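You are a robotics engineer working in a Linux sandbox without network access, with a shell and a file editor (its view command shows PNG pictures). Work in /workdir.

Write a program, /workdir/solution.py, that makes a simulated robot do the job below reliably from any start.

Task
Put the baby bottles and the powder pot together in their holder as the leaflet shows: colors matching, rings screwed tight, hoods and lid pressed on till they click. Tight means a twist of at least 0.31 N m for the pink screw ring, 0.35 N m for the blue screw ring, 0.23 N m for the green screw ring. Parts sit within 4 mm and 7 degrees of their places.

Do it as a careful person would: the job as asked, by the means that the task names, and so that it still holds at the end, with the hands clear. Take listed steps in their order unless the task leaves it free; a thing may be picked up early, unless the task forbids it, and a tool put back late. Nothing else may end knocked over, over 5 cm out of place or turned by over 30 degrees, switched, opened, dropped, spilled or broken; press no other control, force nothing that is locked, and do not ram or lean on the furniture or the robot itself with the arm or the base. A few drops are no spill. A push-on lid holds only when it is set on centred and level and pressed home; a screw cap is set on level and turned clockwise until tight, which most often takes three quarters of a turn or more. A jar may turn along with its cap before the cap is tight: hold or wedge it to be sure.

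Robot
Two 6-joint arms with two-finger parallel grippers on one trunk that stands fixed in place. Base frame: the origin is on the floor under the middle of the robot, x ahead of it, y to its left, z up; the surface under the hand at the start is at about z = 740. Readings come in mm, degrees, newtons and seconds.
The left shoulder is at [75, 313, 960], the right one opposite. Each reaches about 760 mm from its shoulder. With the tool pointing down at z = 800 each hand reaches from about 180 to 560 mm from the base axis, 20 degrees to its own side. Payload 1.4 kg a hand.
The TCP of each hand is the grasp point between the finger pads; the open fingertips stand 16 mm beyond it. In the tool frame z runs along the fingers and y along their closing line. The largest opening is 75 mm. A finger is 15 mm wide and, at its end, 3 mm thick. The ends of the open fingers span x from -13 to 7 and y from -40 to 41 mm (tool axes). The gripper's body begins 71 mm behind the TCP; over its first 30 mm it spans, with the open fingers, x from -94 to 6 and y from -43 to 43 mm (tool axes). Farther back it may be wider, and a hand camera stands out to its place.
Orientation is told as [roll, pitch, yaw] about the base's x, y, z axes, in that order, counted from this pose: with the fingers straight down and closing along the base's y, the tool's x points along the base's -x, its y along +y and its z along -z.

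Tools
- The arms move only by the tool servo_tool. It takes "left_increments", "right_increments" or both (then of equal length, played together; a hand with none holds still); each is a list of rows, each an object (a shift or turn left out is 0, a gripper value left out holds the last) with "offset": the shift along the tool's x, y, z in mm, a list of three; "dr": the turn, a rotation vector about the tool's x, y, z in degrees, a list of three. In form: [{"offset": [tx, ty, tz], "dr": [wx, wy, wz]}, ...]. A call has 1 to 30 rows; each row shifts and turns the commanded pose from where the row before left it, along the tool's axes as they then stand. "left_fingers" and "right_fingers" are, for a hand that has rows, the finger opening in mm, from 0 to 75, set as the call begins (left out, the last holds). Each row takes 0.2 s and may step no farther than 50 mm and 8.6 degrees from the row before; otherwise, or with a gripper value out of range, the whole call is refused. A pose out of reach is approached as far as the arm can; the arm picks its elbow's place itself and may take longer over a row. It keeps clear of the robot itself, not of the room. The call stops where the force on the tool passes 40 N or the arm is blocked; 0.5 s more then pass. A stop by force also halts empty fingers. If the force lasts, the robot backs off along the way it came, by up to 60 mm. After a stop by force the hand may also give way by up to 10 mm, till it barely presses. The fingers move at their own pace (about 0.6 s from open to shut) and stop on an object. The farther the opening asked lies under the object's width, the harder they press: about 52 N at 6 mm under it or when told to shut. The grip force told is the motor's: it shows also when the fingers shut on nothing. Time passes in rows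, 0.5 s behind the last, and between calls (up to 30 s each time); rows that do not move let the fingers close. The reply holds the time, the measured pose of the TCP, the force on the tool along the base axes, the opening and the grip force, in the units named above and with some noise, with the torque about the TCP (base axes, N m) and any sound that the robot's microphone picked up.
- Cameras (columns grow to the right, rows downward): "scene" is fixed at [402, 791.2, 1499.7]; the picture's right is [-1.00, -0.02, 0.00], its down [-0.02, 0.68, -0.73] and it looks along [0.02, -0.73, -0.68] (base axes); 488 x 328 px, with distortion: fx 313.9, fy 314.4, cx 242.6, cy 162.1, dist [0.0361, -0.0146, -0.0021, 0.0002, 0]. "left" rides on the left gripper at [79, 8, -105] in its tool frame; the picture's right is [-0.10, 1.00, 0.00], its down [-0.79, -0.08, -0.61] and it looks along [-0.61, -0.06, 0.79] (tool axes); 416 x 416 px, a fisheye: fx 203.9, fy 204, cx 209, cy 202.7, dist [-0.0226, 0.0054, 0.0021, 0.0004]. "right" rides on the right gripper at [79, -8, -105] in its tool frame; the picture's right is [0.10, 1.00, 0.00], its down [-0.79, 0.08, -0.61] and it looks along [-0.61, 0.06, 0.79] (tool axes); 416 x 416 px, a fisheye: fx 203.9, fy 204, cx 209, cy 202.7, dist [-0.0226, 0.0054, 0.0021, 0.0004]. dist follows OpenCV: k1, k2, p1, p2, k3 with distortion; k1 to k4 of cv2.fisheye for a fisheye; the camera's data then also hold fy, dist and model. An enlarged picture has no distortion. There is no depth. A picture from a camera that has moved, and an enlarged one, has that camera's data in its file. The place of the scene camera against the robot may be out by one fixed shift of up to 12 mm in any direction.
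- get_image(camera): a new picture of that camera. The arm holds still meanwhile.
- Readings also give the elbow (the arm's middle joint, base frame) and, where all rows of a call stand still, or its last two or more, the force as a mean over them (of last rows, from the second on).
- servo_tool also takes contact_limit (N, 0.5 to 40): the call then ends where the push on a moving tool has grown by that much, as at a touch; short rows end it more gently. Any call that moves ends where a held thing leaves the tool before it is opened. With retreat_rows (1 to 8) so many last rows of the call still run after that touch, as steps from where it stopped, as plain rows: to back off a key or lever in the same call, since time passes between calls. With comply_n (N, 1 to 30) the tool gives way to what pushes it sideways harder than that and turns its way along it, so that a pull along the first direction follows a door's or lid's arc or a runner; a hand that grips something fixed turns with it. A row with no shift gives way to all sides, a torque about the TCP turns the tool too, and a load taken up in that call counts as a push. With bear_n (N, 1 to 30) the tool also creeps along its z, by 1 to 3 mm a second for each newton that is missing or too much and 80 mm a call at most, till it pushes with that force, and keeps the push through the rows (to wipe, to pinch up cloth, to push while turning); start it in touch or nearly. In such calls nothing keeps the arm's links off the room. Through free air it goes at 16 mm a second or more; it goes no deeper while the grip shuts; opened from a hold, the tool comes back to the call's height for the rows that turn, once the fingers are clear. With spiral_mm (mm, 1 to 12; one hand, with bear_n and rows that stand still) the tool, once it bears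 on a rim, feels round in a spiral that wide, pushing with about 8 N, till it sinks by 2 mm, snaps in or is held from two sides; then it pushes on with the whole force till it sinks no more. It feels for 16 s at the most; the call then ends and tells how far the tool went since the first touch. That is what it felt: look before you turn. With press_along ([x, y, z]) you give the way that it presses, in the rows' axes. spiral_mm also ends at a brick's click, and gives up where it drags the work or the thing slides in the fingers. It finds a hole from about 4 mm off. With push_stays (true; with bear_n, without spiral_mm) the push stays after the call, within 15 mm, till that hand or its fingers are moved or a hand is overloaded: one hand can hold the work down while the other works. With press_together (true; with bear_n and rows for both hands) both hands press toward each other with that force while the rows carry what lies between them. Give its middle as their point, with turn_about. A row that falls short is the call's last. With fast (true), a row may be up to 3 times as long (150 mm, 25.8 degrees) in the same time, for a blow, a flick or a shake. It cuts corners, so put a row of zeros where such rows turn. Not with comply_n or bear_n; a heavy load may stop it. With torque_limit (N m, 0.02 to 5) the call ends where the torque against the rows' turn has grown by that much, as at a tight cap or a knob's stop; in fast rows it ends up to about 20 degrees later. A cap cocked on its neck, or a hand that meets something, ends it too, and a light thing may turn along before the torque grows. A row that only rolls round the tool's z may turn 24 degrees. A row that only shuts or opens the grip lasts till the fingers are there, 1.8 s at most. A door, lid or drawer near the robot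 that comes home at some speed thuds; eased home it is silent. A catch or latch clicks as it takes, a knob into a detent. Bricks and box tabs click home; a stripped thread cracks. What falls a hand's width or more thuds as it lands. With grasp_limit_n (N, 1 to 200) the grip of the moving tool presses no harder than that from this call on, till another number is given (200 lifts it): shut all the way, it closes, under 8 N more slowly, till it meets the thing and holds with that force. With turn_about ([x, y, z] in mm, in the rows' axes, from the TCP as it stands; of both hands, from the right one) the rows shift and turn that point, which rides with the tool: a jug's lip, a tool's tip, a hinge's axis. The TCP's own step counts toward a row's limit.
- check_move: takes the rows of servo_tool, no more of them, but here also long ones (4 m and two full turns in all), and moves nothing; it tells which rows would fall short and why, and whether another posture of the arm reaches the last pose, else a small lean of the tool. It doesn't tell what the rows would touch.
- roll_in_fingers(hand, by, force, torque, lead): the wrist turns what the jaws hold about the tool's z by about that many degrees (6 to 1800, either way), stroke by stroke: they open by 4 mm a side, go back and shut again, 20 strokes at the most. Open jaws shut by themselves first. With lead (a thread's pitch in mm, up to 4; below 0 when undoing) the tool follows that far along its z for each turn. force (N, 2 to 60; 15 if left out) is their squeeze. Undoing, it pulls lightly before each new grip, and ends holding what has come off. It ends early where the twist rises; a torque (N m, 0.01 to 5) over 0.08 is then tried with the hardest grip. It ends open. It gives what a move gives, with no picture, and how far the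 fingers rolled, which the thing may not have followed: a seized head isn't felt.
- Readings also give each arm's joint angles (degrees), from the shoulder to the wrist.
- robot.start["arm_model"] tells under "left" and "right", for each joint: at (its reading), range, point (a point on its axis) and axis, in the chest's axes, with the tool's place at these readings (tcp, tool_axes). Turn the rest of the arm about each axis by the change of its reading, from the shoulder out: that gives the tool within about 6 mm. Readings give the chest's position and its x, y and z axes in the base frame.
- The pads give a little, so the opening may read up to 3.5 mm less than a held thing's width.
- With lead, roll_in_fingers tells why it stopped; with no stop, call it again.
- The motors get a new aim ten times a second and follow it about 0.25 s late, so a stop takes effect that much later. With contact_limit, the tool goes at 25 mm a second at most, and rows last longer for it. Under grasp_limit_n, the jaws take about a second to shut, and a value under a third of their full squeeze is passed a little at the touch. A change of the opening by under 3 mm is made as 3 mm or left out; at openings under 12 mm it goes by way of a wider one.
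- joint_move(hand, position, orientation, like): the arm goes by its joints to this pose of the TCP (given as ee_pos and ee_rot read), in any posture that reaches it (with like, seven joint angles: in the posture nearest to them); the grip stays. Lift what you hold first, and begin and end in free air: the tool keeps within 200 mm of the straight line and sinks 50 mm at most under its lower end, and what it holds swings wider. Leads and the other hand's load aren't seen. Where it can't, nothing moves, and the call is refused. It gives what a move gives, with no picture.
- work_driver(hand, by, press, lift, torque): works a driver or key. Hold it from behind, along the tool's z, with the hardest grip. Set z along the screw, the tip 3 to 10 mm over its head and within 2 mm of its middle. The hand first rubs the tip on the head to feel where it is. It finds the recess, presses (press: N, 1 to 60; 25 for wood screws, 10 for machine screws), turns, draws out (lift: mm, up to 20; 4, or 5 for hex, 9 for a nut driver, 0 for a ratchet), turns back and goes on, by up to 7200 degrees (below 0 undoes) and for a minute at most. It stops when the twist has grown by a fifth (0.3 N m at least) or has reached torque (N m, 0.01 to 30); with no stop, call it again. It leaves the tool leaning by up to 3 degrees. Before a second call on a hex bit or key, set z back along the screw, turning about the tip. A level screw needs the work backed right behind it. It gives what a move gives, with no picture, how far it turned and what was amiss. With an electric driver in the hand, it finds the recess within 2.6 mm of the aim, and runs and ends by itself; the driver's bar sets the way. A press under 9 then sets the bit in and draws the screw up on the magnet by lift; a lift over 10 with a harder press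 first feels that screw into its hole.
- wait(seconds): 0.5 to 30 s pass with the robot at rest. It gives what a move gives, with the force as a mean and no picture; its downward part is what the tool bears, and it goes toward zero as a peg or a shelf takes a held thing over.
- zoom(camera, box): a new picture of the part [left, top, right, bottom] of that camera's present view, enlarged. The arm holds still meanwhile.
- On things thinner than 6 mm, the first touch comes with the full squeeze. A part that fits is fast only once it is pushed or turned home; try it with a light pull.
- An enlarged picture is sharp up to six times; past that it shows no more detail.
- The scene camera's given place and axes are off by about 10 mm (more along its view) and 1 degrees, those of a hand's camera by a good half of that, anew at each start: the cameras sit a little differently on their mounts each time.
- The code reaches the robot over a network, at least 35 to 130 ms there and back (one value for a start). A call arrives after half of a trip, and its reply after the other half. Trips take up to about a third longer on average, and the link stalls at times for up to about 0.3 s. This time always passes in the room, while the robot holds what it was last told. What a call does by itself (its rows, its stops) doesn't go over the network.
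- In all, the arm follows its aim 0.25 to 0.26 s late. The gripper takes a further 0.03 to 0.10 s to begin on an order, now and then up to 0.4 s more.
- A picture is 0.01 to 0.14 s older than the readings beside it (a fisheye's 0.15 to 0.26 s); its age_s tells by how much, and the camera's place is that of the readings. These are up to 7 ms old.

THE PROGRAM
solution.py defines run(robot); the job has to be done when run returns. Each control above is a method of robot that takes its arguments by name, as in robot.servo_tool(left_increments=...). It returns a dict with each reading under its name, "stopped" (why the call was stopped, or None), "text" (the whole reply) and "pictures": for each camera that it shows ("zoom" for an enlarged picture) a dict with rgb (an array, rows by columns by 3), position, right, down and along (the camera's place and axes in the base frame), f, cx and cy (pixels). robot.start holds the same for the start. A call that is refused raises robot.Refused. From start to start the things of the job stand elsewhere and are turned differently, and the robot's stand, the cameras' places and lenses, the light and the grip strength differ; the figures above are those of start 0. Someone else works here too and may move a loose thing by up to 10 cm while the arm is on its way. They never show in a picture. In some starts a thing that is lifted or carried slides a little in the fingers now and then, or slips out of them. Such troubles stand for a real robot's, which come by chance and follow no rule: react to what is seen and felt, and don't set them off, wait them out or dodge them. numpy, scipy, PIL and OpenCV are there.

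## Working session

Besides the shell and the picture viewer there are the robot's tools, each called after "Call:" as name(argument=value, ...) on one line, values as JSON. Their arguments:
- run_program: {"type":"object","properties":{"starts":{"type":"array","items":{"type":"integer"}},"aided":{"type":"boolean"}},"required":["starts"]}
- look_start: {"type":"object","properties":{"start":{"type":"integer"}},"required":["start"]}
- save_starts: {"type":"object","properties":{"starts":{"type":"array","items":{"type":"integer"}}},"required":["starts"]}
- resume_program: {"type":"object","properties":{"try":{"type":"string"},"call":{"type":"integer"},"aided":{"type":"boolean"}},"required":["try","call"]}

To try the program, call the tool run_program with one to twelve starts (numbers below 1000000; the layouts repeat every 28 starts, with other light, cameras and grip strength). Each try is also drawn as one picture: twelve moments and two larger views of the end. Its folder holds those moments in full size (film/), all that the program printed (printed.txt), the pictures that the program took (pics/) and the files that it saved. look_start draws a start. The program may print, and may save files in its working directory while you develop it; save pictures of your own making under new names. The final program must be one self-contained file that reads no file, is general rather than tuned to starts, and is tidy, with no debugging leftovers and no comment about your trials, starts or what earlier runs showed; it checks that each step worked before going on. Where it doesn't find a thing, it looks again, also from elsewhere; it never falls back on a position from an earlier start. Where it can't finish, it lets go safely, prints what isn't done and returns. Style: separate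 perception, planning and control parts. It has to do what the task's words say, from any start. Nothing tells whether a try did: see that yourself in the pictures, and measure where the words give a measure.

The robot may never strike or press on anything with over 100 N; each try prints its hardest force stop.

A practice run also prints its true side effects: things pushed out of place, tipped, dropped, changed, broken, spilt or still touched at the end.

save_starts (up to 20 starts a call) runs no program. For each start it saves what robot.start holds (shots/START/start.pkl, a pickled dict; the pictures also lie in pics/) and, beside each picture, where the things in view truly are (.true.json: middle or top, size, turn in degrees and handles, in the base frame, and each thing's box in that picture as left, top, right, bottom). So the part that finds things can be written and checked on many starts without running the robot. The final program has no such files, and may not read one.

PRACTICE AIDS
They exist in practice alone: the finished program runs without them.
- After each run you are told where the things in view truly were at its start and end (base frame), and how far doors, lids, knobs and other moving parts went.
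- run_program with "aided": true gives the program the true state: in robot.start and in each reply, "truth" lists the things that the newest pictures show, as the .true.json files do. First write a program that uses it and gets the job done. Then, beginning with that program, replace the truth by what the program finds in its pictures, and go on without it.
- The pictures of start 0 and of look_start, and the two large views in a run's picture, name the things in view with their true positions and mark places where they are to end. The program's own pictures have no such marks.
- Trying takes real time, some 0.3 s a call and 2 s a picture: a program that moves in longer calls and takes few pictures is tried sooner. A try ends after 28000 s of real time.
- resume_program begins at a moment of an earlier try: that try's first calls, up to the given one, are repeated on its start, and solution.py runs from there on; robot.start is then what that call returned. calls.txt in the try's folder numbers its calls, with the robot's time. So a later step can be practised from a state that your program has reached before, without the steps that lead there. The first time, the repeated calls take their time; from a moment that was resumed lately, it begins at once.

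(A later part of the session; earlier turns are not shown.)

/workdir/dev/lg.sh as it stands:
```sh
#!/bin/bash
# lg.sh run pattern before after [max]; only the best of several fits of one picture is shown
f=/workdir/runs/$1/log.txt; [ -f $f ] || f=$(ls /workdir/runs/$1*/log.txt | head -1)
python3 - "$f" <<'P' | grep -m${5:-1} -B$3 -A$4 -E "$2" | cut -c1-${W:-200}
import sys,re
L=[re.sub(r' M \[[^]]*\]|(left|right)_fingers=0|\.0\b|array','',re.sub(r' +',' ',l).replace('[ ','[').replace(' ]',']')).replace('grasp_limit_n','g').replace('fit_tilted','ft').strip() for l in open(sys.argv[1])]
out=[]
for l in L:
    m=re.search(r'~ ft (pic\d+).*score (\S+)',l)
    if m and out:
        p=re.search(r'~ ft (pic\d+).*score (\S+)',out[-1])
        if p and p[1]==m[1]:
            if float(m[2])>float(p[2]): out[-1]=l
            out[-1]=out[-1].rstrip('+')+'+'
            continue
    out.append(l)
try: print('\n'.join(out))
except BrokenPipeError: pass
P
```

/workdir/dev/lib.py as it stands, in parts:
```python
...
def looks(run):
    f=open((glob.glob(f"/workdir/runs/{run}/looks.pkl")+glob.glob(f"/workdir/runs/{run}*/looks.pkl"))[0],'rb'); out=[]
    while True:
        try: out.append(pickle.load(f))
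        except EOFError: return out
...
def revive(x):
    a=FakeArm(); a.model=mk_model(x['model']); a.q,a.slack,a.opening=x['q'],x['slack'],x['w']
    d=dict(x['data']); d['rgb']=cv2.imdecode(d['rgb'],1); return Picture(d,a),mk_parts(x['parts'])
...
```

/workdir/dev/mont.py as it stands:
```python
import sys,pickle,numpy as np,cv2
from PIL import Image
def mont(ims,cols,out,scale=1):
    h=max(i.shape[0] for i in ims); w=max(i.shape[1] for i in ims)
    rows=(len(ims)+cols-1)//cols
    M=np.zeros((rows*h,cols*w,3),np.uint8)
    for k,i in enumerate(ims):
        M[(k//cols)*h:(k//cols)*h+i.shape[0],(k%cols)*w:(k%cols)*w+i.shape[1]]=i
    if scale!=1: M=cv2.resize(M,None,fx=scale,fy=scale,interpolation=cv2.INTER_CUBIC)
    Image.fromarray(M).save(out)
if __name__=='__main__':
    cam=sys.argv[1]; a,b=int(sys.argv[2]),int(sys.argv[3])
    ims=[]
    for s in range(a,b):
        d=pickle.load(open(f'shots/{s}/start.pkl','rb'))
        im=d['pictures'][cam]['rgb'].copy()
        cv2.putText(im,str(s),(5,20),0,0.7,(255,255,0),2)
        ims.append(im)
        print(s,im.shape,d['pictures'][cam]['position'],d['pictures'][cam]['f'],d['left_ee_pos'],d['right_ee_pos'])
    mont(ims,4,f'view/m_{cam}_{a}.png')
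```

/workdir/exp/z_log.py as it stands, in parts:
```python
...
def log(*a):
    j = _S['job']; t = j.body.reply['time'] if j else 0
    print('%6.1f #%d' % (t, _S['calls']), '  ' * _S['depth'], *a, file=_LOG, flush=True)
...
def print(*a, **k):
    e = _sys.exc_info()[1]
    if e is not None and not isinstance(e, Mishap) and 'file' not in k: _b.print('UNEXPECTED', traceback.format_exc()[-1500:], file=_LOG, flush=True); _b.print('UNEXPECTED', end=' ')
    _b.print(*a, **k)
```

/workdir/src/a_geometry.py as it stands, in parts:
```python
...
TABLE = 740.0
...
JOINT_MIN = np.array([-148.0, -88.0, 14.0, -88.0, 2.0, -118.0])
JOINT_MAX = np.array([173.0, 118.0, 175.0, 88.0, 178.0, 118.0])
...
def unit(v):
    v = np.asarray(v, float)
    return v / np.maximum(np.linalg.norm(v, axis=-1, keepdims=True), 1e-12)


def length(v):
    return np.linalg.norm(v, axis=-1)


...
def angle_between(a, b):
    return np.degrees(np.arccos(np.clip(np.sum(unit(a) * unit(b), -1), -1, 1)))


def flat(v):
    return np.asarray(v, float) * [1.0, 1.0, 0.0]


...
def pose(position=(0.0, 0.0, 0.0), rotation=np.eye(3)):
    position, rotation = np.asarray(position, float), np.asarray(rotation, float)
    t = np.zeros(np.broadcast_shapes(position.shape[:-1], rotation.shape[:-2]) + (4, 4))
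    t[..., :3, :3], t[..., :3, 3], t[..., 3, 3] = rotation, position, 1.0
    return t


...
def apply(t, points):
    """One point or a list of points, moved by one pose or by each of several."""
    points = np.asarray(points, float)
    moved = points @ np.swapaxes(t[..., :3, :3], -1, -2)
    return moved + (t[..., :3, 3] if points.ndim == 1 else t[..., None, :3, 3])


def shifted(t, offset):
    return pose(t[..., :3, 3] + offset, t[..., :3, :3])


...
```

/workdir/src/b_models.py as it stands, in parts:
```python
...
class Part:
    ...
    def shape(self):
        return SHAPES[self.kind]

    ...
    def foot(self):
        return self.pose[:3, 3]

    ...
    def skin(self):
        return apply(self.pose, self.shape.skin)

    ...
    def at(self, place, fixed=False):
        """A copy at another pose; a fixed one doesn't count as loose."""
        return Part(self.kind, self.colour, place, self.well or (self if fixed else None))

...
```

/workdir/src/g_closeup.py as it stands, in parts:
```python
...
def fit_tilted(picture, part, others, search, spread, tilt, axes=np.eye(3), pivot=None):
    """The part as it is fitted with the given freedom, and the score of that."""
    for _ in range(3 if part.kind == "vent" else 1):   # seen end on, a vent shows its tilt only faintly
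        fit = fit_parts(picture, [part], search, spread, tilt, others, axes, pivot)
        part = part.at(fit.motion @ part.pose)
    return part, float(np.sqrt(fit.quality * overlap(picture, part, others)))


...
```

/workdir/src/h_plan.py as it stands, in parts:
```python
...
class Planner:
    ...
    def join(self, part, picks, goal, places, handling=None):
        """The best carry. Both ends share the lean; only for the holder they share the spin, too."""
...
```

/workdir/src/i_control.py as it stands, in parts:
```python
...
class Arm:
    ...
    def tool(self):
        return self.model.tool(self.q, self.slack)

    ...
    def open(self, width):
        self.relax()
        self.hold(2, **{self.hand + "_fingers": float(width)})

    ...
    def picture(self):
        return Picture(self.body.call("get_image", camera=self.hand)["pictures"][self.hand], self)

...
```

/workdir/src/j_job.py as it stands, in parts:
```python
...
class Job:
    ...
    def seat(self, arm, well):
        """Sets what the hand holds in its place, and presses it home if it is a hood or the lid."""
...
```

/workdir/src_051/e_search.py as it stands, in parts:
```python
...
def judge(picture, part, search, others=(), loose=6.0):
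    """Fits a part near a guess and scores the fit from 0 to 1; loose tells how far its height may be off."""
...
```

View /workdir/view/a.png

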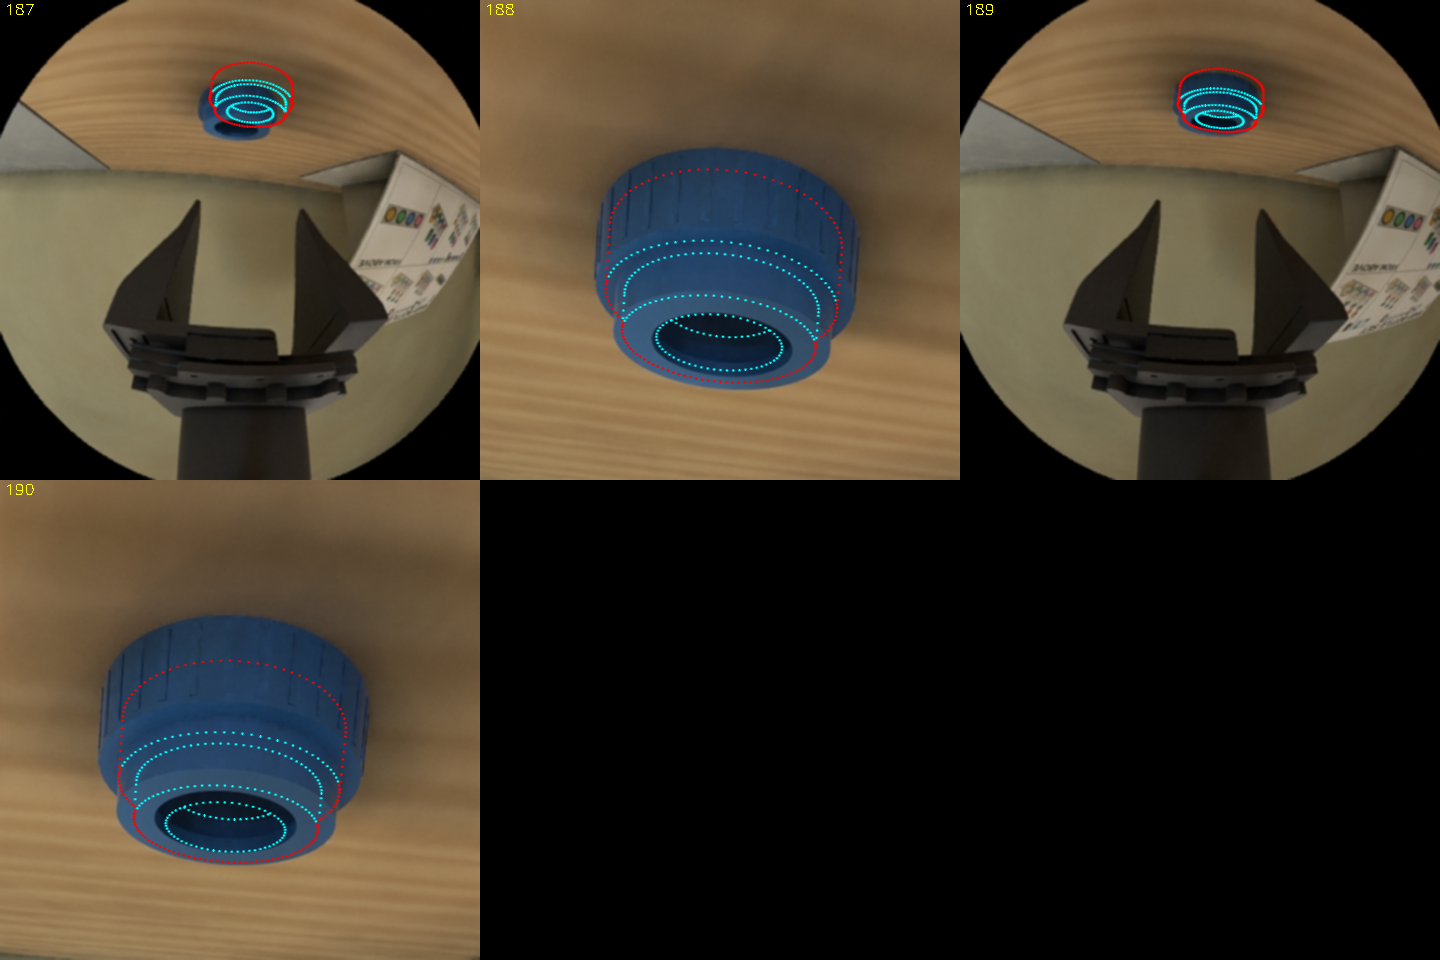

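```bash
cd /workdir/dev; cat lib.py | head -60; grep -n "^def fit_parts" -A52 ../src/c_vision.py
```

```text
import glob,pickle,sys,json,time,os
for f in sorted(glob.glob('/workdir/src/[a-y]_*.py')): exec(compile(open(f).read(),f,'exec'))
np.set_printoptions(precision=2,suppress=True,linewidth=200)
from mont import mont
from PIL import Image
campose=camera_pose
def truth_parts(T):
    out=[]
    for t in T:
        n=t['name']; p=np.array(t['centre']); col=n.split()[0]; p0=np.array([p[0],p[1],t['foot_top_z'][0]])
        if 'holder' in n:
            for i,c in enumerate(WELL_ORDER): out.append(('well',c,pose(p0+direction(t['yaw'])*(i-1.5)*WELL_PITCH+PLATE*Z)))
        elif 'baby' in n: out.append(('bottle',col,pose(p0)))
        elif 'ring' in n: out.append(('ring',col,pose(p0)))
        elif 'hood' in n: out.append(('hood',col,pose(p0)))
        elif 'teat' in n: out.append(('teat','amber',pose(p0)))
        elif 'lid' in n: out.append(('lid','yellow',pose(p0)))
        elif 'pot' in n: out.append(('pot','cream',pose(p0)))
    return out
def draw(pic,parts,k=2,img=None,others=(),txt=None):
    im=cv2.resize(np.clip(pic.rgb,0,255).astype(np.uint8),None,fx=k,fy=k,interpolation=cv2.INTER_CUBIC) if img is None else img
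    for i,part in enumerate(parts):
        if not pic.sees(part.centre,-40): continue
        e=outline(pic,part,[p for p in others if p is not part])
        for p,c in zip(e.pixels,e.coloured):
            x,y=(p+.5)*k-.5; cv2.circle(im,(int(round(x*8)),int(round(y*8))),5,(255,0,0) if c else (0,255,255),-1,cv2.LINE_AA,3)
        if len(e.pixels) and txt: cv2.putText(im,txt[i],tuple((e.pixels.min(0)*k).astype(int)),0,0.4,(255,255,0))
    return im
def things(s):
    seen={}
    for c in ('scene','left','right'):
        for t in json.load(open(f'/workdir/shots/{s%28}/pics/000_{c}.true.json'))['things']:
            seen[(t['name'],tuple(t['centre']))]=t
    return list(seen.values())
class FakeArm: pass
def load_survey(s,run=None,cal=False):
    run=run or [r for r in ('011','023','024') if glob.glob(f'/workdir/runs/{r}_start{s}/log.pkl')][0]
    L=pickle.load(open(f'/workdir/runs/{run}_start{s}/log.pkl','rb')); pics=[]; arms={}
    for h in SIDE:
        l=[x for x in L if x['h']==h]; st=l[0]
        nominal=inverse(forward(h,st['q']))@camera_pose(st['pic'])
        old=pickle.load(open(f'/workdir/dev/stock{s}.pkl','rb'))[0][h]
        a=FakeArm(); a.model=ArmModel(h,old[1]); a.nominal=nominal
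        if cal: a.model.errors=old[0].copy()
        arms[h]=a
        for x in l:
            if x['tag']=='survey' or x['tag']=='start':
                a.q,a.slack,a.opening=x['q'],x['slack'],x['w']; pics.append(Picture(x['pic'],a))
    for a in arms.values(): a.model.tint=wood_tint([p for p in pics if p.model is a.model])
    return arms,pics
def truth_list(s):
    out=[(k,c,apply(p,SHAPES[k].centre)) for k,c,p in truth_parts(things(s))]
    for t in things(s):
        if 'vent' in t['name']: out.append(('vent','teal',np.array(t['centre'],float)))
    return out
def old_parts(s): return [Part(*p) for p in pickle.load(open(f'/workdir/dev/stock{s}.pkl','rb'))[1]]
def gauge(parts,s):
    """similarity-free offset field: returns function truth->model"""
    A=[];B=[]
    for p in parts:
273:def fit_parts(picture, parts, *settings):
274-    """Fits the parts' edges. From close by, faint faces may or may not show their colour; the better reading counts."""
275-    either, options = any(part.shape.faint.any() and picture.pixel_size(part.centre) < 1.0 for part in parts), []
276-    for picture.shows_faint in (False, True)[:1 + either]:
277-        options.append((fit_edges(picture, parts, *settings), picture.shows_faint))
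278-    fit, picture.shows_faint = max(options, key=lambda option: option[0].quality - 0.015 * option[0].surprise)
279-    return fit
280-
281-
282-def overlap(picture, part, others=()):
283-    """How well the colour fills the part's painted faces, and only those, from 0 to 1."""
284-    shape, local = part.shape, np.linalg.inv(part.pose)
285-    corners = picture.pixels(apply(part.pose, box([-shape.radius, shape.radius], [-shape.radius, shape.radius],
286-                                                  [0, shape.height])))
287-    lines = np.linspace(corners.min(0) - 2, corners.max(0) + 2, 40 if shape.height > 90 else 26)
288-    pixels = np.stack(np.meshgrid(*lines.T), -1).reshape(-1, 2)
289-    rays = picture.rays(pixels)
290-    t, segment = shape.hit(apply(local, picture.eye), rays @ local[:3, :3].T)
291-    on = np.isfinite(t)
292-    points = picture.eye + rays * np.where(on, t - 0.5, length(part.centre - picture.eye) + 60)[:, None]
293-    shown = picture.lens.covers(pixels) & ~picture.hidden(points, others)
294-    painted = on & picture.painted(shape)[segment]
295-    if (painted & shown).sum() < 6:
296-        return 0.0
297-    match = sample(picture.paint(part), pixels[:, None])[:, 0] * shown
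298-    stray = match[~painted] * np.where(on[~painted], 0.3, 1.0)
299-    return float(match[painted].sum() / ((painted & shown).sum() + stray.sum()))
```

```bash
cd /workdir/dev; sed -n 205,272p ../src/c_vision.py; sed -n '60,200p' lib.py | grep -n "^def " ; cat > lj.py <<'E'
from lib import *
import re
# close-up of loose parts: tight against loose height prior
for run in sorted(glob.glob('/workdir/runs/'+sys.argv[1])):
    run=run.split('/')[-1]; txt=open(f'/workdir/runs/{run}/log.txt').read()
    ns={int(m[0]):(m[1],m[2],np.array(m[3].split(),float)-np.array(m[4].split(),float)) for m in re.findall(r'~ judge pic(\d+) Sight \S+ (\w+) (\w+)@\[([^]]*)\]/\d+ d\[([^]]*)\]',txt)}
    for x in looks(run):
        if x['n'] not in ns: continue
        pic,P=revive(x); col,kind,c=ns[x['n']]
        if kind in('well','feeder'): continue
        part=min(P,key=lambda p:length(p.centre-c)); O=[p for p in P if p is not part]
        a=judge(pic,part,12.0,O,2.0); s=part.centre-pic.eye; el=90-angle_between(s,-Z)
        b=judge(pic,a.part,12.0,O,8.0)
        c=max([judge(pic,part.at(shifted(a.part.pose,k*s)),12.0,O,8.0) for k in(-0.12,0.08)],key=lambda t:t.score)
        g=lambda t:t.part.skin[:,2].min()-TABLE
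        print(run[-7:],x['n'],kind,'q3 %.0f el %.0f D %.0f'%(x['q'][2],el,length(s)),'| %.2f z%+.1f'%(a.score,g(a)),'| %.2f z%+.1f h%.1f'%(b.score,g(b),length(flat(b.part.centre-a.part.centre))),'| %.2f z%+.1f h%.1f'%(c.score,g(c),length(flat(c.part.centre-a.part.centre))),flush=True)
E
(OMP_NUM_THREADS=1 python3 lj.py '060_start8*' > /tmp/lj1.txt &  OMP_NUM_THREADS=1 python3 lj.py '060_start9*' > /tmp/lj2.txt; wait); cat /tmp/lj[12].txt | wc -l; cat /tmp/lj[12].txt | awk '{split($0,a,"|"); split(a[3],b," "); split(a[4],c," "); if (substr(b[3],2)+0>2.0 || substr(c[3],2)+0>3.5 || $5<36) print}' | head -60
```

```text
def find_edges(picture, part, edge, reach):
    """For each model point: how far along its normal the picture's edge lies, and how clear it is."""
    offsets = np.arange(-np.ceil(reach) - 2.5, np.ceil(reach) + 2.6, 0.5)
    line = edge.pixels[:, None] + offsets[:, None] * edge.normals[:, None]
    rgb, match = sample(picture.rgb, line), sample(picture.paint(part), line)
    change = length(rgb[:, 6:-4] - rgb[:, 4:-6]) / (rgb.mean((1, 2))[:, None] + 15)
    border = np.clip(match[:, :-10] - match[:, 10:], 0, 1)
    offsets = offsets[5:-5]
    gate = np.where(edge.coloured[:, None], 0.15 + border, 1.0)
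    score = np.sqrt(change) * gate * np.exp(-0.5 * (offsets / (1.2 * reach)) ** 2)
    score[:, 1:-1] *= (change[:, 1:-1] >= change[:, :-2]) & (change[:, 1:-1] >= change[:, 2:])
    best = score[:, 1:-1].argmax(1) + 1
    rows = np.arange(len(best))
    before, peak, after = (change[rows, best + k] for k in (-1, 0, 1))
    fine = np.clip(0.5 * (before - after) / np.minimum(before - 2 * peak + after, -1e-6), -1, 1)
    clear = ramp(peak, 0.015, 0.06) * (score[rows, best] > 0)
    trust = np.where(edge.coloured, 0.2 + 0.8 * ramp(border[rows, best], 0, 0.5), 0.5)
    return offsets[best] + 0.5 * fine, clear * trust


def fit_edges(picture, parts, search, spread, tilt=0.0, others=(), axes=np.eye(3), pivot=None):
    """Fits parts, as one rigid body, to the picture's edges, from a guess that is off by up to search mm.

    spread and tilt tell how far the body may shift along each of the axes and turn about them, at the pivot.
    """
    doubts = (np.maximum(np.broadcast_to(v, 3), 1e-3) for v in (spread, tilt))
    prior = block_diag(*(axes @ np.diag(doubt ** -2.0) @ axes.T for doubt in doubts))
    pivot = np.mean([part.centre for part in parts], 0) if pivot is None else pivot
    pixel = picture.pixel_size(pivot)
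    state = np.zeros(6)

    def motion():
        return shifted(turned(pose(), turn(state[3:]), pivot), state[:3])

    def visible_edges():
        now = [part.at(motion() @ part.pose) for part in parts]
        edges = [(part, outline(picture, part, [*others, *(p for p in now if p is not part)])) for part in now]
        return [(part, edge) for part, edge in edges if len(edge.points)]

    edges = visible_edges()
    if search > 2.5 * pixel and sum(edge.coloured.sum() for _, edge in edges) >= 8:
        wanted = picture.rays(picture.pixels(pivot) + best_shift(picture, edges, search / pixel))
        across = (np.eye(3) - np.outer(wanted, wanted)) / 0.05
        state[:3] = np.linalg.solve(across + prior[:3, :3], across @ (picture.eye - pivot))
    for reach in np.geomspace(max(3.0, min(search, 3.5) / pixel), 2.0, 5):
        edges = visible_edges()
        if sum(len(edge.points) for _, edge in edges) < 12:
            return Fit(pose())
        found = [find_edges(picture, part, edge, reach) for part, edge in edges]
        offset, clear = (np.concatenate(column) for column in zip(*found))
        points, pixels, normals, coloured = (np.concatenate([getattr(edge, key) for _, edge in edges])
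                                             for key in ("points", "pixels", "normals", "coloured"))
        slope = np.stack([np.sum((picture.pixels(points + 0.1 * a) - pixels) * normals, 1) / 0.1
                          for a in np.eye(3)], 1)
        slope, step = np.c_[slope, np.radians(1.0) * np.cross(points - pivot - state[:3], slope)], np.zeros(6)
        for width in (reach, 0.6 * reach, 0.4 * reach, 0.4 * reach):
            miss = offset - slope @ step
            weight = clear / (1 + (miss / width) ** 2) ** 2 * min(1.0, 60 / len(clear)) / 0.5 ** 2
            normal = slope.T @ (weight[:, None] * slope)
            step = np.linalg.solve(normal + prior, slope.T @ (weight * offset) - prior @ state)
        state += step
    close = np.abs(offset - slope @ step) < max(0.8, 0.4 / pixel)
    judged = coloured if coloured.sum() >= 8 else np.ones(len(close), bool)
    quality = float(np.mean((clear * close)[judged]))
    return Fit(motion(), quality, max(edge.share for _, edge in edges), state @ prior @ state)


6:def looks(run):
11:def mk_model(d):
13:def mk_parts(L):
17:def revive(x):
20:def state(run,call):
176
start82 38 pot q3 37 el 42 D 159 | 0.63 z+3.0 | 0.63 z+3.1 h0.0 | 0.48 z-4.3 h9.1
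start82 65 pot q3 50 el 38 D 155 | 0.59 z+2.1 | 0.58 z+2.1 h0.0 | 0.46 z-4.6 h9.7
start82 89 bottle q3 22 el 43 D 168 | 0.86 z+3.9 | 0.87 z+4.1 h0.1 | 0.47 z-3.6 h4.3
start82 112 vent q3 23 el 47 D 181 | 0.81 z+1.3 | 0.78 z+1.6 h0.9 | 0.78 z+1.5 h0.6
start82 125 vent q3 36 el 27 D 172 | 0.78 z+3.0 | 0.77 z+3.1 h0.4 | 0.75 z+1.1 h4.1
start82 127 vent q3 35 el 34 D 168 | 0.84 z+2.3 | 0.84 z+2.4 h0.1 | 0.83 z+2.4 h0.1
start82 158 teat q3 30 el 69 D 202 | 0.80 z+1.4 | 0.81 z+1.4 h0.0 | 0.81 z+1.5 h0.0
start82 209 ring q3 33 el 71 D 187 | 0.83 z+2.6 | 0.83 z+2.7 h0.0 | 0.83 z+2.6 h0.0
start82 237 hood q3 101 el 64 D 172 | 0.69 z+4.0 | 0.69 z+4.1 h0.1 | 0.60 z-1.5 h4.1
start82 251 hood q3 73 el 60 D 171 | 0.57 z+2.3 | 0.57 z+2.4 h0.0 | 0.58 z-1.9 h3.7
start84 38 pot q3 42 el 60 D 174 | 0.60 z+2.8 | 0.60 z+2.8 h0.0 | 0.39 z-9.0 h8.8
start84 62 bottle q3 29 el 46 D 171 | 0.92 z+3.0 | 0.92 z+3.1 h0.1 | 0.48 z-5.4 h4.0
start84 179 ring q3 33 el 56 D 182 | 0.86 z+5.1 | 0.86 z+5.2 h0.1 | 0.66 z+2.7 h2.3
start84 235 hood q3 91 el 59 D 177 | 0.73 z+2.4 | 0.73 z+2.5 h0.0 | 0.65 z-2.5 h4.4
start85 27 pot q3 117 el 46 D 170 | 0.79 z+1.8 | 0.79 z+1.8 h0.0 | 0.57 z-5.8 h9.0
start85 51 bottle q3 34 el 44 D 176 | 0.89 z+2.6 | 0.89 z+2.7 h0.0 | 0.50 z-6.5 h4.9
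start85 167 ring q3 29 el 50 D 183 | 0.93 z+4.1 | 0.93 z+4.2 h0.1 | 0.92 z+4.1 h0.1
start86 23 hood q3 61 el 64 D 183 | 0.66 z+1.0 | 0.67 z+1.1 h0.1 | 0.60 z-4.2 h3.8
start86 80 bottle q3 33 el 57 D 190 | 0.92 z+0.4 | 0.92 z+0.5 h0.0 | 0.93 z+0.6 h0.1
start90 34 pot q3 97 el 60 D 176 | 0.63 z+1.9 | 0.63 z+2.0 h0.0 | 0.40 z-9.6 h9.3
start90 221 hood q3 128 el 61 D 177 | 0.69 z+1.8 | 0.70 z+1.8 h0.0 | 0.61 z-3.4 h4.4
start92 23 pot q3 47 el 47 D 171 | 0.71 z+4.4 | 0.71 z+4.5 h0.0 | 0.50 z-2.6 h6.6
start92 27 pot q3 82 el 66 D 178 | 0.72 z+2.4 | 0.71 z+2.5 h0.0 | 0.50 z-8.6 h6.1
start92 224 hood q3 89 el 67 D 182 | 0.70 z+2.9 | 0.70 z+3.0 h0.0 | 0.61 z-3.1 h4.2
start95 56 bottle q3 32 el 38 D 159 | 0.89 z+2.0 | 0.89 z+2.0 h0.0 | 0.41 z-7.9 h5.9
start95 64 bottle q3 34 el 27 D 148 | 0.92 z+1.7 | 0.92 z+1.7 h0.0 | 0.92 z+1.7 h0.0
start95 110 teat q3 106 el 70 D 188 | 0.82 z+1.8 | 0.83 z+1.8 h0.0 | 0.58 z+18.5 h8.7
start95 188 ring q3 32 el 25 D 180 | 0.65 z+6.6 | 0.93 z+8.1 h4.3 | 0.87 z+8.0 h4.1
start95 190 ring q3 28 el 23 D 174 | 0.42 z+1.7 | 0.53 z+5.4 h11.6 | 0.91 z+9.0 h22.8
start99 58 bottle q3 37 el 37 D 168 | 0.90 z+1.8 | 0.90 z+1.9 h0.0 | 0.44 z-8.2 h6.4
start99 75 vent q3 28 el 51 D 192 | 0.94 z+2.9 | 0.93 z+3.0 h0.1 | 0.96 z+3.1 h0.2
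start99 220 hood q3 35 el 17 D 147 | 0.54 z-0.5 | 0.54 z-0.5 h0.0 | 0.53 z-0.6 h0.3
start99 224 hood q3 98 el 55 D 174 | 0.66 z+1.9 | 0.66 z+1.9 h0.0 | 0.61 z-3.3 h5.0
```

```bash
cd /workdir; python3 - <<'E'
import re,glob
for f in sorted(glob.glob('runs/058*/log.txt')+glob.glob('runs/060*/log.txt')):
    L=open(f).read().split('\n'); out=[]
    for i,l in enumerate(L):
        if re.search(r'take [LR] Carry\(\w+ amber teat',l) and 'seat' in l:
            blk=[]
            for m in L[i+1:i+70]:
                if '=== step' in m: break
                blk.append(m)
            t='\n'.join(blk)
            d=re.search(r'DESC \[([^]]*)\] q3 (\d+)',t); h=re.search(r'score (\S+).*\n.*look_at_held -> None inside \[([^]]*)\]',t); g=re.search(r'right_fingers=22|left_fingers=22',t); gf=re.findall(r'fingers=22.* w (\S+) gf (\S+)',t); b=re.search(r'before d\[([^]]*)\]',t)
            if d and h: out.append('q%s x%.1f s%s gf%s b%s'%(d[2],float(h[2].split()[0]),h[1][1:],gf[0][1],b[1].split()[0] if b else ''))
    print(f[5:16],' | '.join(out))
E
```

```text
058_start44 q106 x0.3 s.78 gf5.0 b-1 | q94 x3.6 s.81 gf0.1 b0 | q50 x2.0 s.74 gf5.6 b1 | q93 x-1.7 s.70 gf48.5 b1 | q125 x5.2 s.84 gf4.1 b4 | q57 x-0.2 s.75 gf4.1 b-4 | q93 x-3.6 s.66 gf6.1 b1 | q113 x-0.3 s.76 gf0.0 b2 | q55 x1.7 s.77 gf6.1 b0 | q94 x-3.4 s.68 gf6.5 b0 | q106 x-3.0 s.81 gf6.1 b0 | q56 x-1.5 s.74 gf5.2 b0 | q93 x-2.6 s.69 gf0.0 b1 | q111 x-0.6 s.78 gf0.0 b-1 | q56 x-1.4 s.73 gf4.9 b1 | q92 x-2.8 s.71 gf2.8 b5 | q123 x0.4 s.77 gf4.4 b-1 | q53 x2.0 s.74 gf5.5 b0
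058_start68 q66 x-1.3 s.81 gf4.8 b1 | q96 x6.2 s.87 gf4.9 b-1 | q52 x-2.2 s.84 gf3.8 b0 | q116 x-2.1 s.77 gf0.1 b-1 | q59 x-0.0 s.78 gf4.7 b1 | q55 x1.7 s.81 gf0.4 b-1 | q118 x0.1 s.76 gf0.0 b1 | q49 x1.8 s.88 gf3.9 b-4 | q58 x-2.4 s.83 gf4.9 b0 | q117 x2.2 s.78 gf4.4 b1 | q52 x-1.6 s.82 gf7.9 b0 | q55 x-1.4 s.84 gf4.9 b-2 | q117 x-0.6 s.74 gf3.9 b3 | q58 x-0.2 s.83 gf0.0 b-3 | q50 x0.8 s.91 gf0.0 b1 | q116 x2.7 s.74 gf3.6 b1 | q58 x1.7 s.85 gf4.5 b-5 | q50 x0.0 s.89 gf4.9 b-1
060_start82 q58 x0.6 s.78 gf0.1 b-1 | q107 x-1.7 s.68 gf5.4 b0 | q29 x-2.8 s.88 gf8.7 b0
060_start84 q113 x2.2 s.76 gf6.2 b0 | q64 x2.9 s.80 gf6.1 b0 | q53 x-1.2 s.87 gf5.6 b0
060_start85 q69 x-0.2 s.76 gf5.0 b-1 | q69 x-1.6 s.78 gf5.8 b-1 | q84 x-0.3 s.77 gf6.3 b-1
060_start86 q55 x-0.8 s.83 gf6.1 b1 | q119 x-0.7 s.84 gf0.0 b-1 | q31 x-11.5 s.61 gf1.9 b-5
060_start90 q128 x-2.2 s.76 gf31.3 b0 | q61 x2.0 s.85 gf4.5 b-1 | q144 x-1.8 s.77 gf5.7 b0
060_start92 q87 x-0.8 s.80 gf5.5 b3 | q107 x0.6 s.82 gf0.2 b0 | q147 x2.2 s.71 gf5.0 b-7
060_start95 q108 x0.8 s.83 gf3.6 b7 | q98 x2.1 s.73 gf5.8 b-1 | q67 x-5.5 s.63 gf4.5 b-1
060_start99 q103 x1.8 s.80 gf0.0 b-2 | q108 x-1.7 s.86 gf4.7 b-1 | q53 x2.6 s.81 gf1.8 b-1
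```

```bash
cd /workdir; for s in 92 95; do grep -E "SLIDE" runs/060_start$s/log.txt | sed -E 's/ +/ /g' | cut -c1-150; done; W=170 dev/lg.sh 060_start92 "before d\[-7" 20 0 1 2>/dev/null; echo; W=170 dev/lg.sh 060_start95 "before d\[ ?7" 20 0 1 2>/dev/null
```

```text
 485.4 #289 SLIDE True z 12.4 2.3 lean -1 q3 84 w 23.0 26.3 gf 6.0 | d[3 2] tilt 1/0 z875 | d[0 1] tilt 0/0 z865
 530.1 #324 SLIDE True z 5.9 2.9 lean -1 q3 62 w 25.9 24.1 gf 4.9 | d[0 0] tilt 0/0 z867 | d[1 0] tilt 0/0 z865
 573.8 #357 SLIDE True z 7.3 1.5 lean 1 q3 70 w 25.9 25.6 gf 12.4 | d[-7 0] tilt 15/3 z864 | d[1 1] tilt 0/0 z865
 657.0 #398 SLIDE False z 11.4 10.6 lean -11 q3 49 w 22.4 22.0 gf 6.0 | d[7 8] tilt 3/0 z875 | d[ 8 15] tilt 1/0 z875
 676.4 #418 SLIDE True z 13.2 2.1 lean -12 q3 56 w 21.8 26.6 gf 10.3 | d[-1 1] tilt 1/1 z875 | d[0 1] tilt 0/0 z865
 727.7 #456 SLIDE True z 10.0 2.7 lean 0 q3 63 w 23.5 26.2 gf 9.6 | d[-1 1] tilt 1/0 z872 | d[ 1 -1] tilt 1/1 z865
 774.0 #493 SLIDE True z 9.3 1.2 lean -1 q3 71 w 22.4 26.2 gf 10.1 | d[-1 3] tilt 0/1 z873 | d[0 0] tilt 0/0 z865
550.9 #338 seat R blue well@[400.3 -90.6 768.]/0
550.9 #338 sight_seat R blue well@[400.3 -90.6 768.]/0
555.1 #340 look_at_held R
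555.1 #341 ~ ft pic110 amber teat@[376.1 -47.5 909.7]/0 d[-0.1 0.3 -5.5] score 0.71 [rubber teat [385, -47, 917] yaw -69 tilt 1 z[898, 935]]
555.1 #341 look_at_held -> None inside [2.2 -0.3 17.6] axis [-0. 0. -100.]
555.1 #342 ~ fit_parts pic111 ['bottle', 'vent'] Fit q0.75 s0.82 d[-0.2 0.6 2.9]
555.1 #342 ~ overlap vent 0.90
555.1 #342 sight_seat -> T[402.2 -88.4 892.5] yaw 29 lean 0
555.1 #342 lower_on R blue well@[400.7 -90.2 768.]/0 T[402.2 -88.4 892.5] yaw 29 lean 0 0.00
557.7 #344 ~ ft pic112 amber teat@[402.4 -86.6 906.6]/0 d[2.4 2.1 -5.] score 0.81 [rubber teat [411, -86, 912] yaw -69 tilt 1 z[894, 930]]
557.7 #344 ~ fit_parts pic112 ['bottle', 'vent'] Fit q0.63 s0.68 d[0.7 -0.1 -0.9]
557.7 #344 GATE pic112 teat prior [400.46, -89.63, 874.93] d [0.7 -0.1 -0.9]
559.9 #346 ~ ft pic113 amber teat@[401.3 -86.6 886.]/0 d[2.4 2.1 -5.2] score 0.81 [rubber teat [409, -86, 892] yaw -69 tilt 1 z[874, 911]]
559.9 #346 ~ fit_parts pic113 ['bottle', 'vent'] Fit q0.55 s0.69 d[1. 0.9 -0.9]
559.9 #346 GATE pic113 teat prior [401.17, -89.74, 874.93] d [1. 0.9 -0.9]
563.4 #348 centre [3.2 -0. -9.1] -> [-0.6 -0.2 -8.7] 2
563.4 #349 ~ ft pic114 amber teat@[405. -86.6 886.]/1 d[2.4 2. -4.8] score 0.81 [rubber teat [413, -86, 892] yaw -69 tilt 1 z[874, 911]]
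563.4 #349 ~ fit_parts pic114 ['bottle', 'vent'] Fit q0.61 s0.70 d[-0.1 -0.3 1.3]
563.4 #349 GATE pic114 teat prior [402.12, -88.86, 874.06] d [-0.1 -0.3 1.3]
565.3 #350 centre [-0.7 -0.5 -7.4] -> [-0. -0.2 -7.7] 1
567.2 #352 before d[-7 0] tilt 15/3 z864

635.1 #379 ~ fit_parts pic115 ['bottle', 'vent'] Fit q1.00 s1.00 d[0.1 -0.3 5.6]
635.1 #379 ~ overlap vent 0.99
635.1 #379 sight_seat -> T[366.5 132.6 896.] yaw 179 lean -8
635.1 #379 lower_on R pink well@[369.7 132.4 768.]/0 T[366.5 132.6 896.] yaw 179 lean -8 0.00
637.1 #381 ~ ft pic116 amber teat@[369.3 137.5 915.9]/1 d[-0.4 -0.1 -1.1] score 0.88 [rubber teat [372, 133, 915] yaw -45 tilt 0 z[897, 933]]
637.1 #381 ~ fit_parts pic116 ['bottle', 'vent'] Fit q0.57 s0.65 d[3.8 6.7 1.6]
637.1 #381 ~ fit_parts pic116 ['bottle', 'vent'] Fit q0.57 s0.65 d[3.8 6.7 1.6]
637.1 #381 GATE pic116 teat prior [369.8, 132.14, 877.6] d [3.8 6.7 1.6]
639.6 #383 ~ ft pic117 amber teat@[369.4 138.5 892.9]/1 d[-0.6 -0.1 -1.1] score 0.90 [rubber teat [374, 137, 899] yaw -44 tilt 0 z[881, 917]]
639.6 #383 ~ fit_parts pic117 ['bottle', 'vent'] Fit q0.76 s0.62 d[-3.9 -6.3 -0.7]
639.6 #383 ~ fit_parts pic117 ['bottle', 'vent'] Fit q0.76 s0.61 d[-3.9 -6.3 -0.7]
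639.6 #383 GATE pic117 teat prior [373.58, 138.88, 877.6] d [-3.9 -6.3 -0.7]
641.1 #385 ~ ft pic118 amber teat@[369.3 135.3 896.]/0 d[-0.5 -0.2 -0.9] score 0.90 [rubber teat [374, 134, 902] yaw -44 tilt 1 z[884, 920]]
641.1 #385 ~ fit_parts pic118 ['bottle', 'vent'] Fit q0.72 s0.65 d[-0. -0.2 -0.6]
641.1 #385 GATE pic118 teat prior [369.7, 132.54, 876.86] d [-0. -0.2 -0.6]
646 #388 centre [-0.1 -3.1 -12.7] -> [2.1 6.9 -4.4] 3
646 #389 ~ ft pic119 amber teat@[367.1 125.7 887.5]/2 d[-0.5 -0.1 -1.2] score 0.90 [rubber teat [372, 124, 894] yaw -44 tilt 2 z[875, 913]]
646 #389 ~ fit_parts pic119 ['bottle', 'vent'] Fit q0.77 s0.64 d[-0.1 0.6 -0.1]
646 #389 GATE pic119 teat prior [369.69, 132.36, 876.29] d [-0.1 0.6 -0.1]
647.9 #390 centre [1.9 7.4 -4.6] -> [-4.6 -8.4 -16.] 1
649.7 #392 before d[7 8] tilt 3/0 z875
```

```bash
cd /workdir/dev; cat > q1.py <<'E'
from lib import *
for x in looks(sys.argv[1]):
    if x['n'] in map(int,sys.argv[2:]): print(x['n'],x['hand'],x['q'],x['slack'])
print(JOINT_MIN,JOINT_MAX)
E
python3 q1.py 060_start95 116 117 118 119 120 121 122 123 124; sed -n 385,392p ../runs/060_start95/calls.txt; cd ..; python3 - <<'E'
import re,glob,numpy as np
bad=0;n=0
for f in sorted(glob.glob('runs/05[2468]*/log.txt')+glob.glob('runs/060*/log.txt')):
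    for l in open(f):
        m=re.search(r'#(\d+) +centre \[([^]]*)\] -> \[([^]]*)\] (\d+)',l)
        if m and int(m[4]):
            a,b=(np.array(m[i].split(),float) for i in(2,3)); n+=1
            if np.hypot(*b[:2])>3: print(f[5:16],m[1],a,b,m[4])
print(n)
E
```

```text
116 right [  62.81   58.5    29.89   83.68   98.76 -112.  ] [-1.  1. -1.  1. -1. -1.]
117 right [  62.87   59.1    33.8    80.4    98.79 -112.41] [-1. -1.  1. -1. -1. -1.]
118 right [  62.72   55.61   39.91   76.89   98.79 -112.37] [-1.   -1.    1.   -1.   -0.98 -0.88]
119 right [  62.77   55.44   42.05   77.43   99.69 -112.38] [-0.83 -1.    1.    1.   -1.   -0.86]
120 right [  66.26   40.21   63.49   67.87   99.9  -108.6 ] [ 1. -1.  1. -1.  1.  1.]
121 right [  66.26   40.21   63.49   67.87   99.9  -108.6 ] [ 1. -1.  1. -1.  1.  1.]
122 right [  66.26   40.21   63.49   67.87   99.9  -108.6 ] [ 1. -1.  1. -1.  1.  1.]
123 right [  63.5    55.42   36.02   79.    101.19 -107.12] [-1.  1. -1.  1.  1.  1.]
124 right [  63.56   51.95   48.38   69.76  101.21 -107.  ] [-0.8 -1.   1.  -1.   1.   1. ]
[-148.  -88.   14.  -88.    2. -118.] [173. 118. 175.  88. 178. 118.]
385 641.1 s zoom
386 642.9 s servo_tool
387 644.5 s servo_tool
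388 646.0 s servo_tool
389 646.1 s zoom
390 647.9 s servo_tool
391 649.7 s servo_tool
392 649.7 s get_image
052_start20 84 [  0.6  -1.6 -31.6] [ -2.8   2.4 -31.4] 4
052_start20 714 [ -1.5   1.1 -11.9] [  2.6  -3.7 -13.8] 2
052_start3/ 175 [-1.9  3.4 -1.4] [-7.7  3.7 -0.9] 1
052_start3/ 393 [-1.9 -3.3 -1. ] [6.1 1.2 5.3] 1
052_start3/ 586 [ 2.  -0.4  1.6] [-3.6 -1.1 -0.1] 1
052_start3/ 624 [  1.3   2.7 -14. ] [ -2.2  -2.9 -17.7] 3
052_start3/ 899 [ -0.9  -0.5 -13.3] [ -2.    6.8 -14.6] 2
052_start3/ 963 [  0.6  -2.7 -13.1] [  2.   -2.5 -14. ] 2
052_start3/ 977 [ 1.8 -0.9 -1.1] [ 2.9 -1.2 -1. ] 2
052_start4/ 70 [2.1 2.2 5.6] [-8.5 -0.5 -5.1] 1
052_start4/ 108 [ -0.8  -0.2 -28.1] [ -2.7   1.9 -26.5] 2
052_start4/ 732 [  0.5  -1.5 -28.2] [ -3.3  -2.  -27.9] 4
054_start33 207 [ -0.4   2.8 -32.4] [  2.5  -2.5 -29.3] 1
054_start33 223 [-1.8 -1.9  2.8] [-6.3 -1.4  2.7] 1
054_start33 298 [1.9 1.8 4.5] [-5.6 -1.2 -4.3] 1
054_start33 406 [  0.5   4.  -14.6] [  1.5   2.7 -17.8] 3
054_start35 232 [ -1.1  -0.1 -32. ] [  3.    1.1 -32.2] 1
054_start35 459 [1.7 1.3 0.2] [-3.1  1.4 -5.2] 1
054_start35 592 [ 1.8 -1.9 -0.6] [-3.6 -2.6 -0.2] 1
054_start35 596 [ 2.9 -0.9 -0.8] [ 4.3  1.9 -1.1] 3
054_start39 362 [ 4.6 -1.1  1. ] [-7.1  1.8 -3.2] 3
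054_start39 368 [-2.3  2.3 -2.4] [-7.1  0.9 -9.1] 3
054_start39 371 [5.8 0.6 2.8] [ 9.6 -1.   4.6] 2
054_start39 526 [ -5.4   1.1 -10.5] [  2.3   2.5 -12.1] 4
054_start39 706 [  1.7  -1.  -14.9] [ -3.2  -2.5 -17.3] 2
054_start39 836 [  0.3  -3.2 -13.4] [  1.6  -2.7 -14.3] 4
054_start40 250 [ 2.2  1.7 -0.1] [ 4.8 -1.3 -1.6] 4
054_start40 502 [-0.3  3.   0.3] [ 4.  -0.9  0.7] 1
056_start43 260 [  0.9  -1.6 -30.6] [ -3.7   2.3 -31.7] 1
056_start44 122 [ -2.    1.  -29.8] [ -2.5   2.9 -28.6] 2
056_start44 338 [ -0.7   3.6 -12.7] [  1.5   3.1 -13.9] 2
056_start44 366 [-0.7  0.6 -9.7] [  1.5   2.9 -12.6] 2
056_start67 732 [ -1.7   0.2 -31.9] [  1.    3.2 -30.4] 1
056_start68 217 [  1.3  -0.6 -29.8] [ -2.3   2.5 -29.9] 4
056_start68 354 [ -4.9  -2.6 -90.8] [ -2.   -3.  -88.8] 4
056_start68 417 [  1.4  -0.9 -12.8] [  2.2   2.1 -15.5] 2
058_start68 872 [ 3.2 -2.4  1. ] [-6.3  3.3 -5. ] 1
058_start68 874 [ 1.8  0.2 -1.3] [-4.4  3.6 -0.4] 1
058_start68 914 [0.4 2.1 0.2] [-2.8 -1.3 -0.4] 1
058_start68 1214 [ 2.2 -4.4 -0.9] [ 4.2  1.2 -0.4] 3
060_start84 208 [  0.9   0.5 -32.5] [ -4.3   2.1 -32.7] 2
060_start85 82 [ -0.7  -1.2 -26.7] [  2.2  -2.6 -29.4] 2
060_start85 504 [ -2.3   0.1 -33.2] [ -3.    2.1 -31.8] 3
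060_start85 744 [  2.4   2.6 -17.4] [ -2.9  -2.2 -14.9] 2
060_start85 845 [  3.2   1.1 -14.5] [ -3.8  -2.  -14.2] 2
060_start85 946 [  1.7  -2.5 -11.8] [ -3.5   1.1 -11.1] 3
060_start86 116 [ -3.9   3.2 -36.6] [ -2.6   3.6 -39.9] 2
060_start86 232 [ -0.5   1.4 -32.5] [  2.7  -3.5 -29.8] 1
060_start86 735 [ -1.   -2.5 -17.2] [  4.9   2.  -16.5] 3
060_start90 727 [ -1.4  -0.7 -12.9] [ -1.5   2.9 -13.9] 2
060_start90 756 [ -3.3   2.7 -13.9] [ -1.7   2.5 -15.5] 2
060_start92 82 [ -2.2  -0.7 -35. ] [  3.    0.8 -34.8] 1
060_start92 161 [  1.6   0.8 -30.4] [  2.9   0.9 -31.4] 3
060_start92 378 [  2.2   1.8 -14.2] [ -2.7  -2.4 -14.6] 2
060_start92 394 [  1.2  -0.3 -14.4] [ -2.8  -2.4 -13.3] 3
060_start92 508 [  0.6  -1.9 -30.9] [ -3.4  -2.3 -31.4] 2
060_start92 799 [ -2.4   0.6 -13. ] [  1.3  -2.9 -15.1] 3
060_start95 186 [ 0.5 -2.   0.9] [3.5 0.3 0.6] 3
060_start95 388 [ -0.1  -3.1 -12.7] [ 2.1  6.9 -4.4] 3
060_start95 390 [ 1.9  7.4 -4.6] [ -4.6  -8.4 -16. ] 1
060_start95 446 [ 2.2  2.9 -5.6] [ 1.3  3.1 -6.3] 4
060_start95 466 [ 0.5 -1.7  0.1] [-3.  -0.1 -1.4] 1
060_start99 588 [ -1.1   0.3 -18.2] [  2.8   1.2 -20.2] 4
730
```

```bash
cd /workdir/dev; cat gate3.py | head -40; cat > tg.py <<'E'
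from lib import *
import re
# held teat at the gate: raw fit against the fit slid to the datum, error in tool x against the truth
def fit_raw(picture, part, others, dx=0.0):
    axes, pivot = picture.tool[:3, :3], apply(picture.tool, 8.0 * Z)
    across = axes[:, 1] @ part.pose[:3, :3]
    soft = 0.6 * part.shape.soft < picture.opening < part.shape.soft - 0.8
    give = 1 - (picture.opening + 0.8) / part.shape.soft if soft else 0.0
    squash = pose(rotation=np.eye(3) - give * np.outer(across, across))
    guess = part.at(shifted(part.pose,dx*axes[:,0]) @ squash)
    return fit_tilted(picture, guess, others, 6.0, (3,1,2), 0.7, axes, pivot)
for run in sorted(sum([glob.glob('/workdir/runs/'+a) for a in sys.argv[1:]],[])):
    run=run.split('/')[-1]; txt=open(f'/workdir/runs/{run}/log.txt').read()
    G={int(m[0]):np.array(eval(m[1]))+np.array(m[2].split(),float) for m in re.findall(r'GATE pic(\d+) teat prior (\[[^]]*\]) d \[([^]]*)\]',txt)}
    for x in looks(run):
        if x['n'] not in G or x['n']+1 in G: continue
        pic,P=revive(x); part=P[x['held']]; O=[p for p in P if p is not part]; seat=G[x['n']]
        T=x['truth']; near=lambda k:min([t for t in T if k in t['name']],key=lambda t:length(flat(np.array(t['centre'])-seat)),default=None)
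        t,v=near('teat'),near('vent') or near('baby')
        if t is None or v is None: continue
        ax=unit(flat(pic.tool[:3,0])); true=(np.array(t['centre'])-v['centre'])@ax; tz=t['foot_top_z'][0]-865
        if abs(true)>15: continue
        f,s=fit_raw(pic,part,O); sight=f.centre-pic.eye; dz=(f.centre-part.centre)[2]; slope=sight@ax/sight[2]
        raw=(f.centre-seat)@ax-true
        print(run[-11:],x['n'],'s %.2f dz %.1f raw %.1f datum %.1f slope %.2f zerr_datum %.1f w %.1f'%(s,dz,raw,raw-dz*slope,slope,part.foot[2]-(seat[2]-7)-tz,x['w']),flush=True)
E
(OMP_NUM_THREADS=1 python3 tg.py '058*' > /tmp/t1.txt &  OMP_NUM_THREADS=1 python3 tg.py '060*' > /tmp/t2.txt; wait); python3 - <<'E'
import numpy as np
R=[l.split() for f in('/tmp/t1.txt','/tmp/t2.txt') for l in open(f)]
A=np.array([[float(r[i]) for i in(3,5,7,9,11,13)] for r in R])
print(len(A),'mean',A.mean(0).round(2),'sd',A.std(0).round(2))
for k in(0,.25,.5,.75,1): e=A[:,2]+k*(A[:,3]-A[:,2]); print(k,e.mean().round(2),e.std().round(2),np.sort(np.abs(e))[-4:].round(1))
for r,a in zip(R,A):
    if abs(a[2])>2.2 or abs(a[3])>2.2 or abs(a[1])>3.5: print(' '.join(r))
E
```

```text
from gate2 import *
for pat in sys.argv[1:]:
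  tot=0
  for name,x,seat,down,low in cases(pat):
    pic,P=revive(x); held=P[x['held']]; pl=Planner({},None,P); tot+=1
    well=min(pl.wells,key=lambda w:length(flat(w.foot-seat))); stack=[p for p in pl.stack(well) if p is not held]
    off=seat-held.seated(well).foot-HANDLING[held.kind].early*Z
    stack=stack if stack[-1].kind in BARE else stack[1:]
    shown=[p.at(shifted(p.pose,off)) for p in stack]; others=pl.others(*stack,held)
    tr=truth_rel(x,held,well)
    f,score=fit_held(pic,held,others+shown)
    if score>0.5: held=f
    m=apply(held.pose,SHAPES['bottle'].middle if held.kind=='feeder' else held.shape.middle)
    want=None if tr is None else flat(m-tr[0]-(well.foot+off))
    a=fit_parts(pic,shown,6.0,(4,4,2.0),0.0,others+[held]); sa=apply(a.motion,seat)-seat
    if a.quality>0.45 and length(flat(sa))<7 and abs(sa[2])<5 and (want is None or length(flat(sa)-want)<4.5): continue
    b=fit_parts(pic,shown,18.0,(12,12,2.0),0.0,others+[held]); sb=apply(b.motion,seat)-seat
    print(name[4:],x['n'],held.kind,'s%.2f'%score,'want',None if want is None else want[:2].round(),'narrow q%.2f'%a.quality,sa.round(),'wide q%.2f sh%.2f'%(b.quality,b.share),sb.round(),down[0],flush=True)
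  print(pat,tot)
62 mean [ 0.8  -1.68 -0.16  0.98  0.69  2.34] sd [0.08 0.99 1.24 1.08 0.09 1.44]
0 -0.16 1.24 [1.6 2.2 2.4 7. ]
0.25 0.13 1.16 [1.5 2.2 2.3 6.7]
0.5 0.41 1.1 [1.8 2.4 2.8 6.4]
0.75 0.7 1.08 [2.3 2.4 3.4 6. ]
1 0.98 1.08 [2.7 2.8 4.  5.7]
058_start44 176 s 0.84 dz -3.9 raw -1.3 datum 1.2 slope 0.64 zerr_datum 4.8 w 22.8
058_start44 207 s 0.68 dz -2.9 raw 0.9 datum 2.8 slope 0.66 zerr_datum 5.0 w 22.2
058_start68 180 s 0.84 dz -4.9 raw -2.4 datum 1.3 slope 0.75 zerr_datum 3.5 w 22.6
058_start68 210 s 0.90 dz -3.2 raw 1.6 datum 4.0 slope 0.76 zerr_datum 5.2 w 22.6
060_start85 100 s 0.79 dz -0.5 raw 2.2 datum 2.5 slope 0.66 zerr_datum 2.4 w 22.3
060_start86 143 s 0.55 dz 1.6 raw 7.0 datum 5.7 slope 0.87 zerr_datum 0.3 w 22.1
060_start92 114 s 0.81 dz -4.8 raw -0.3 datum 2.7 slope 0.63 zerr_datum 5.4 w 23.0
```

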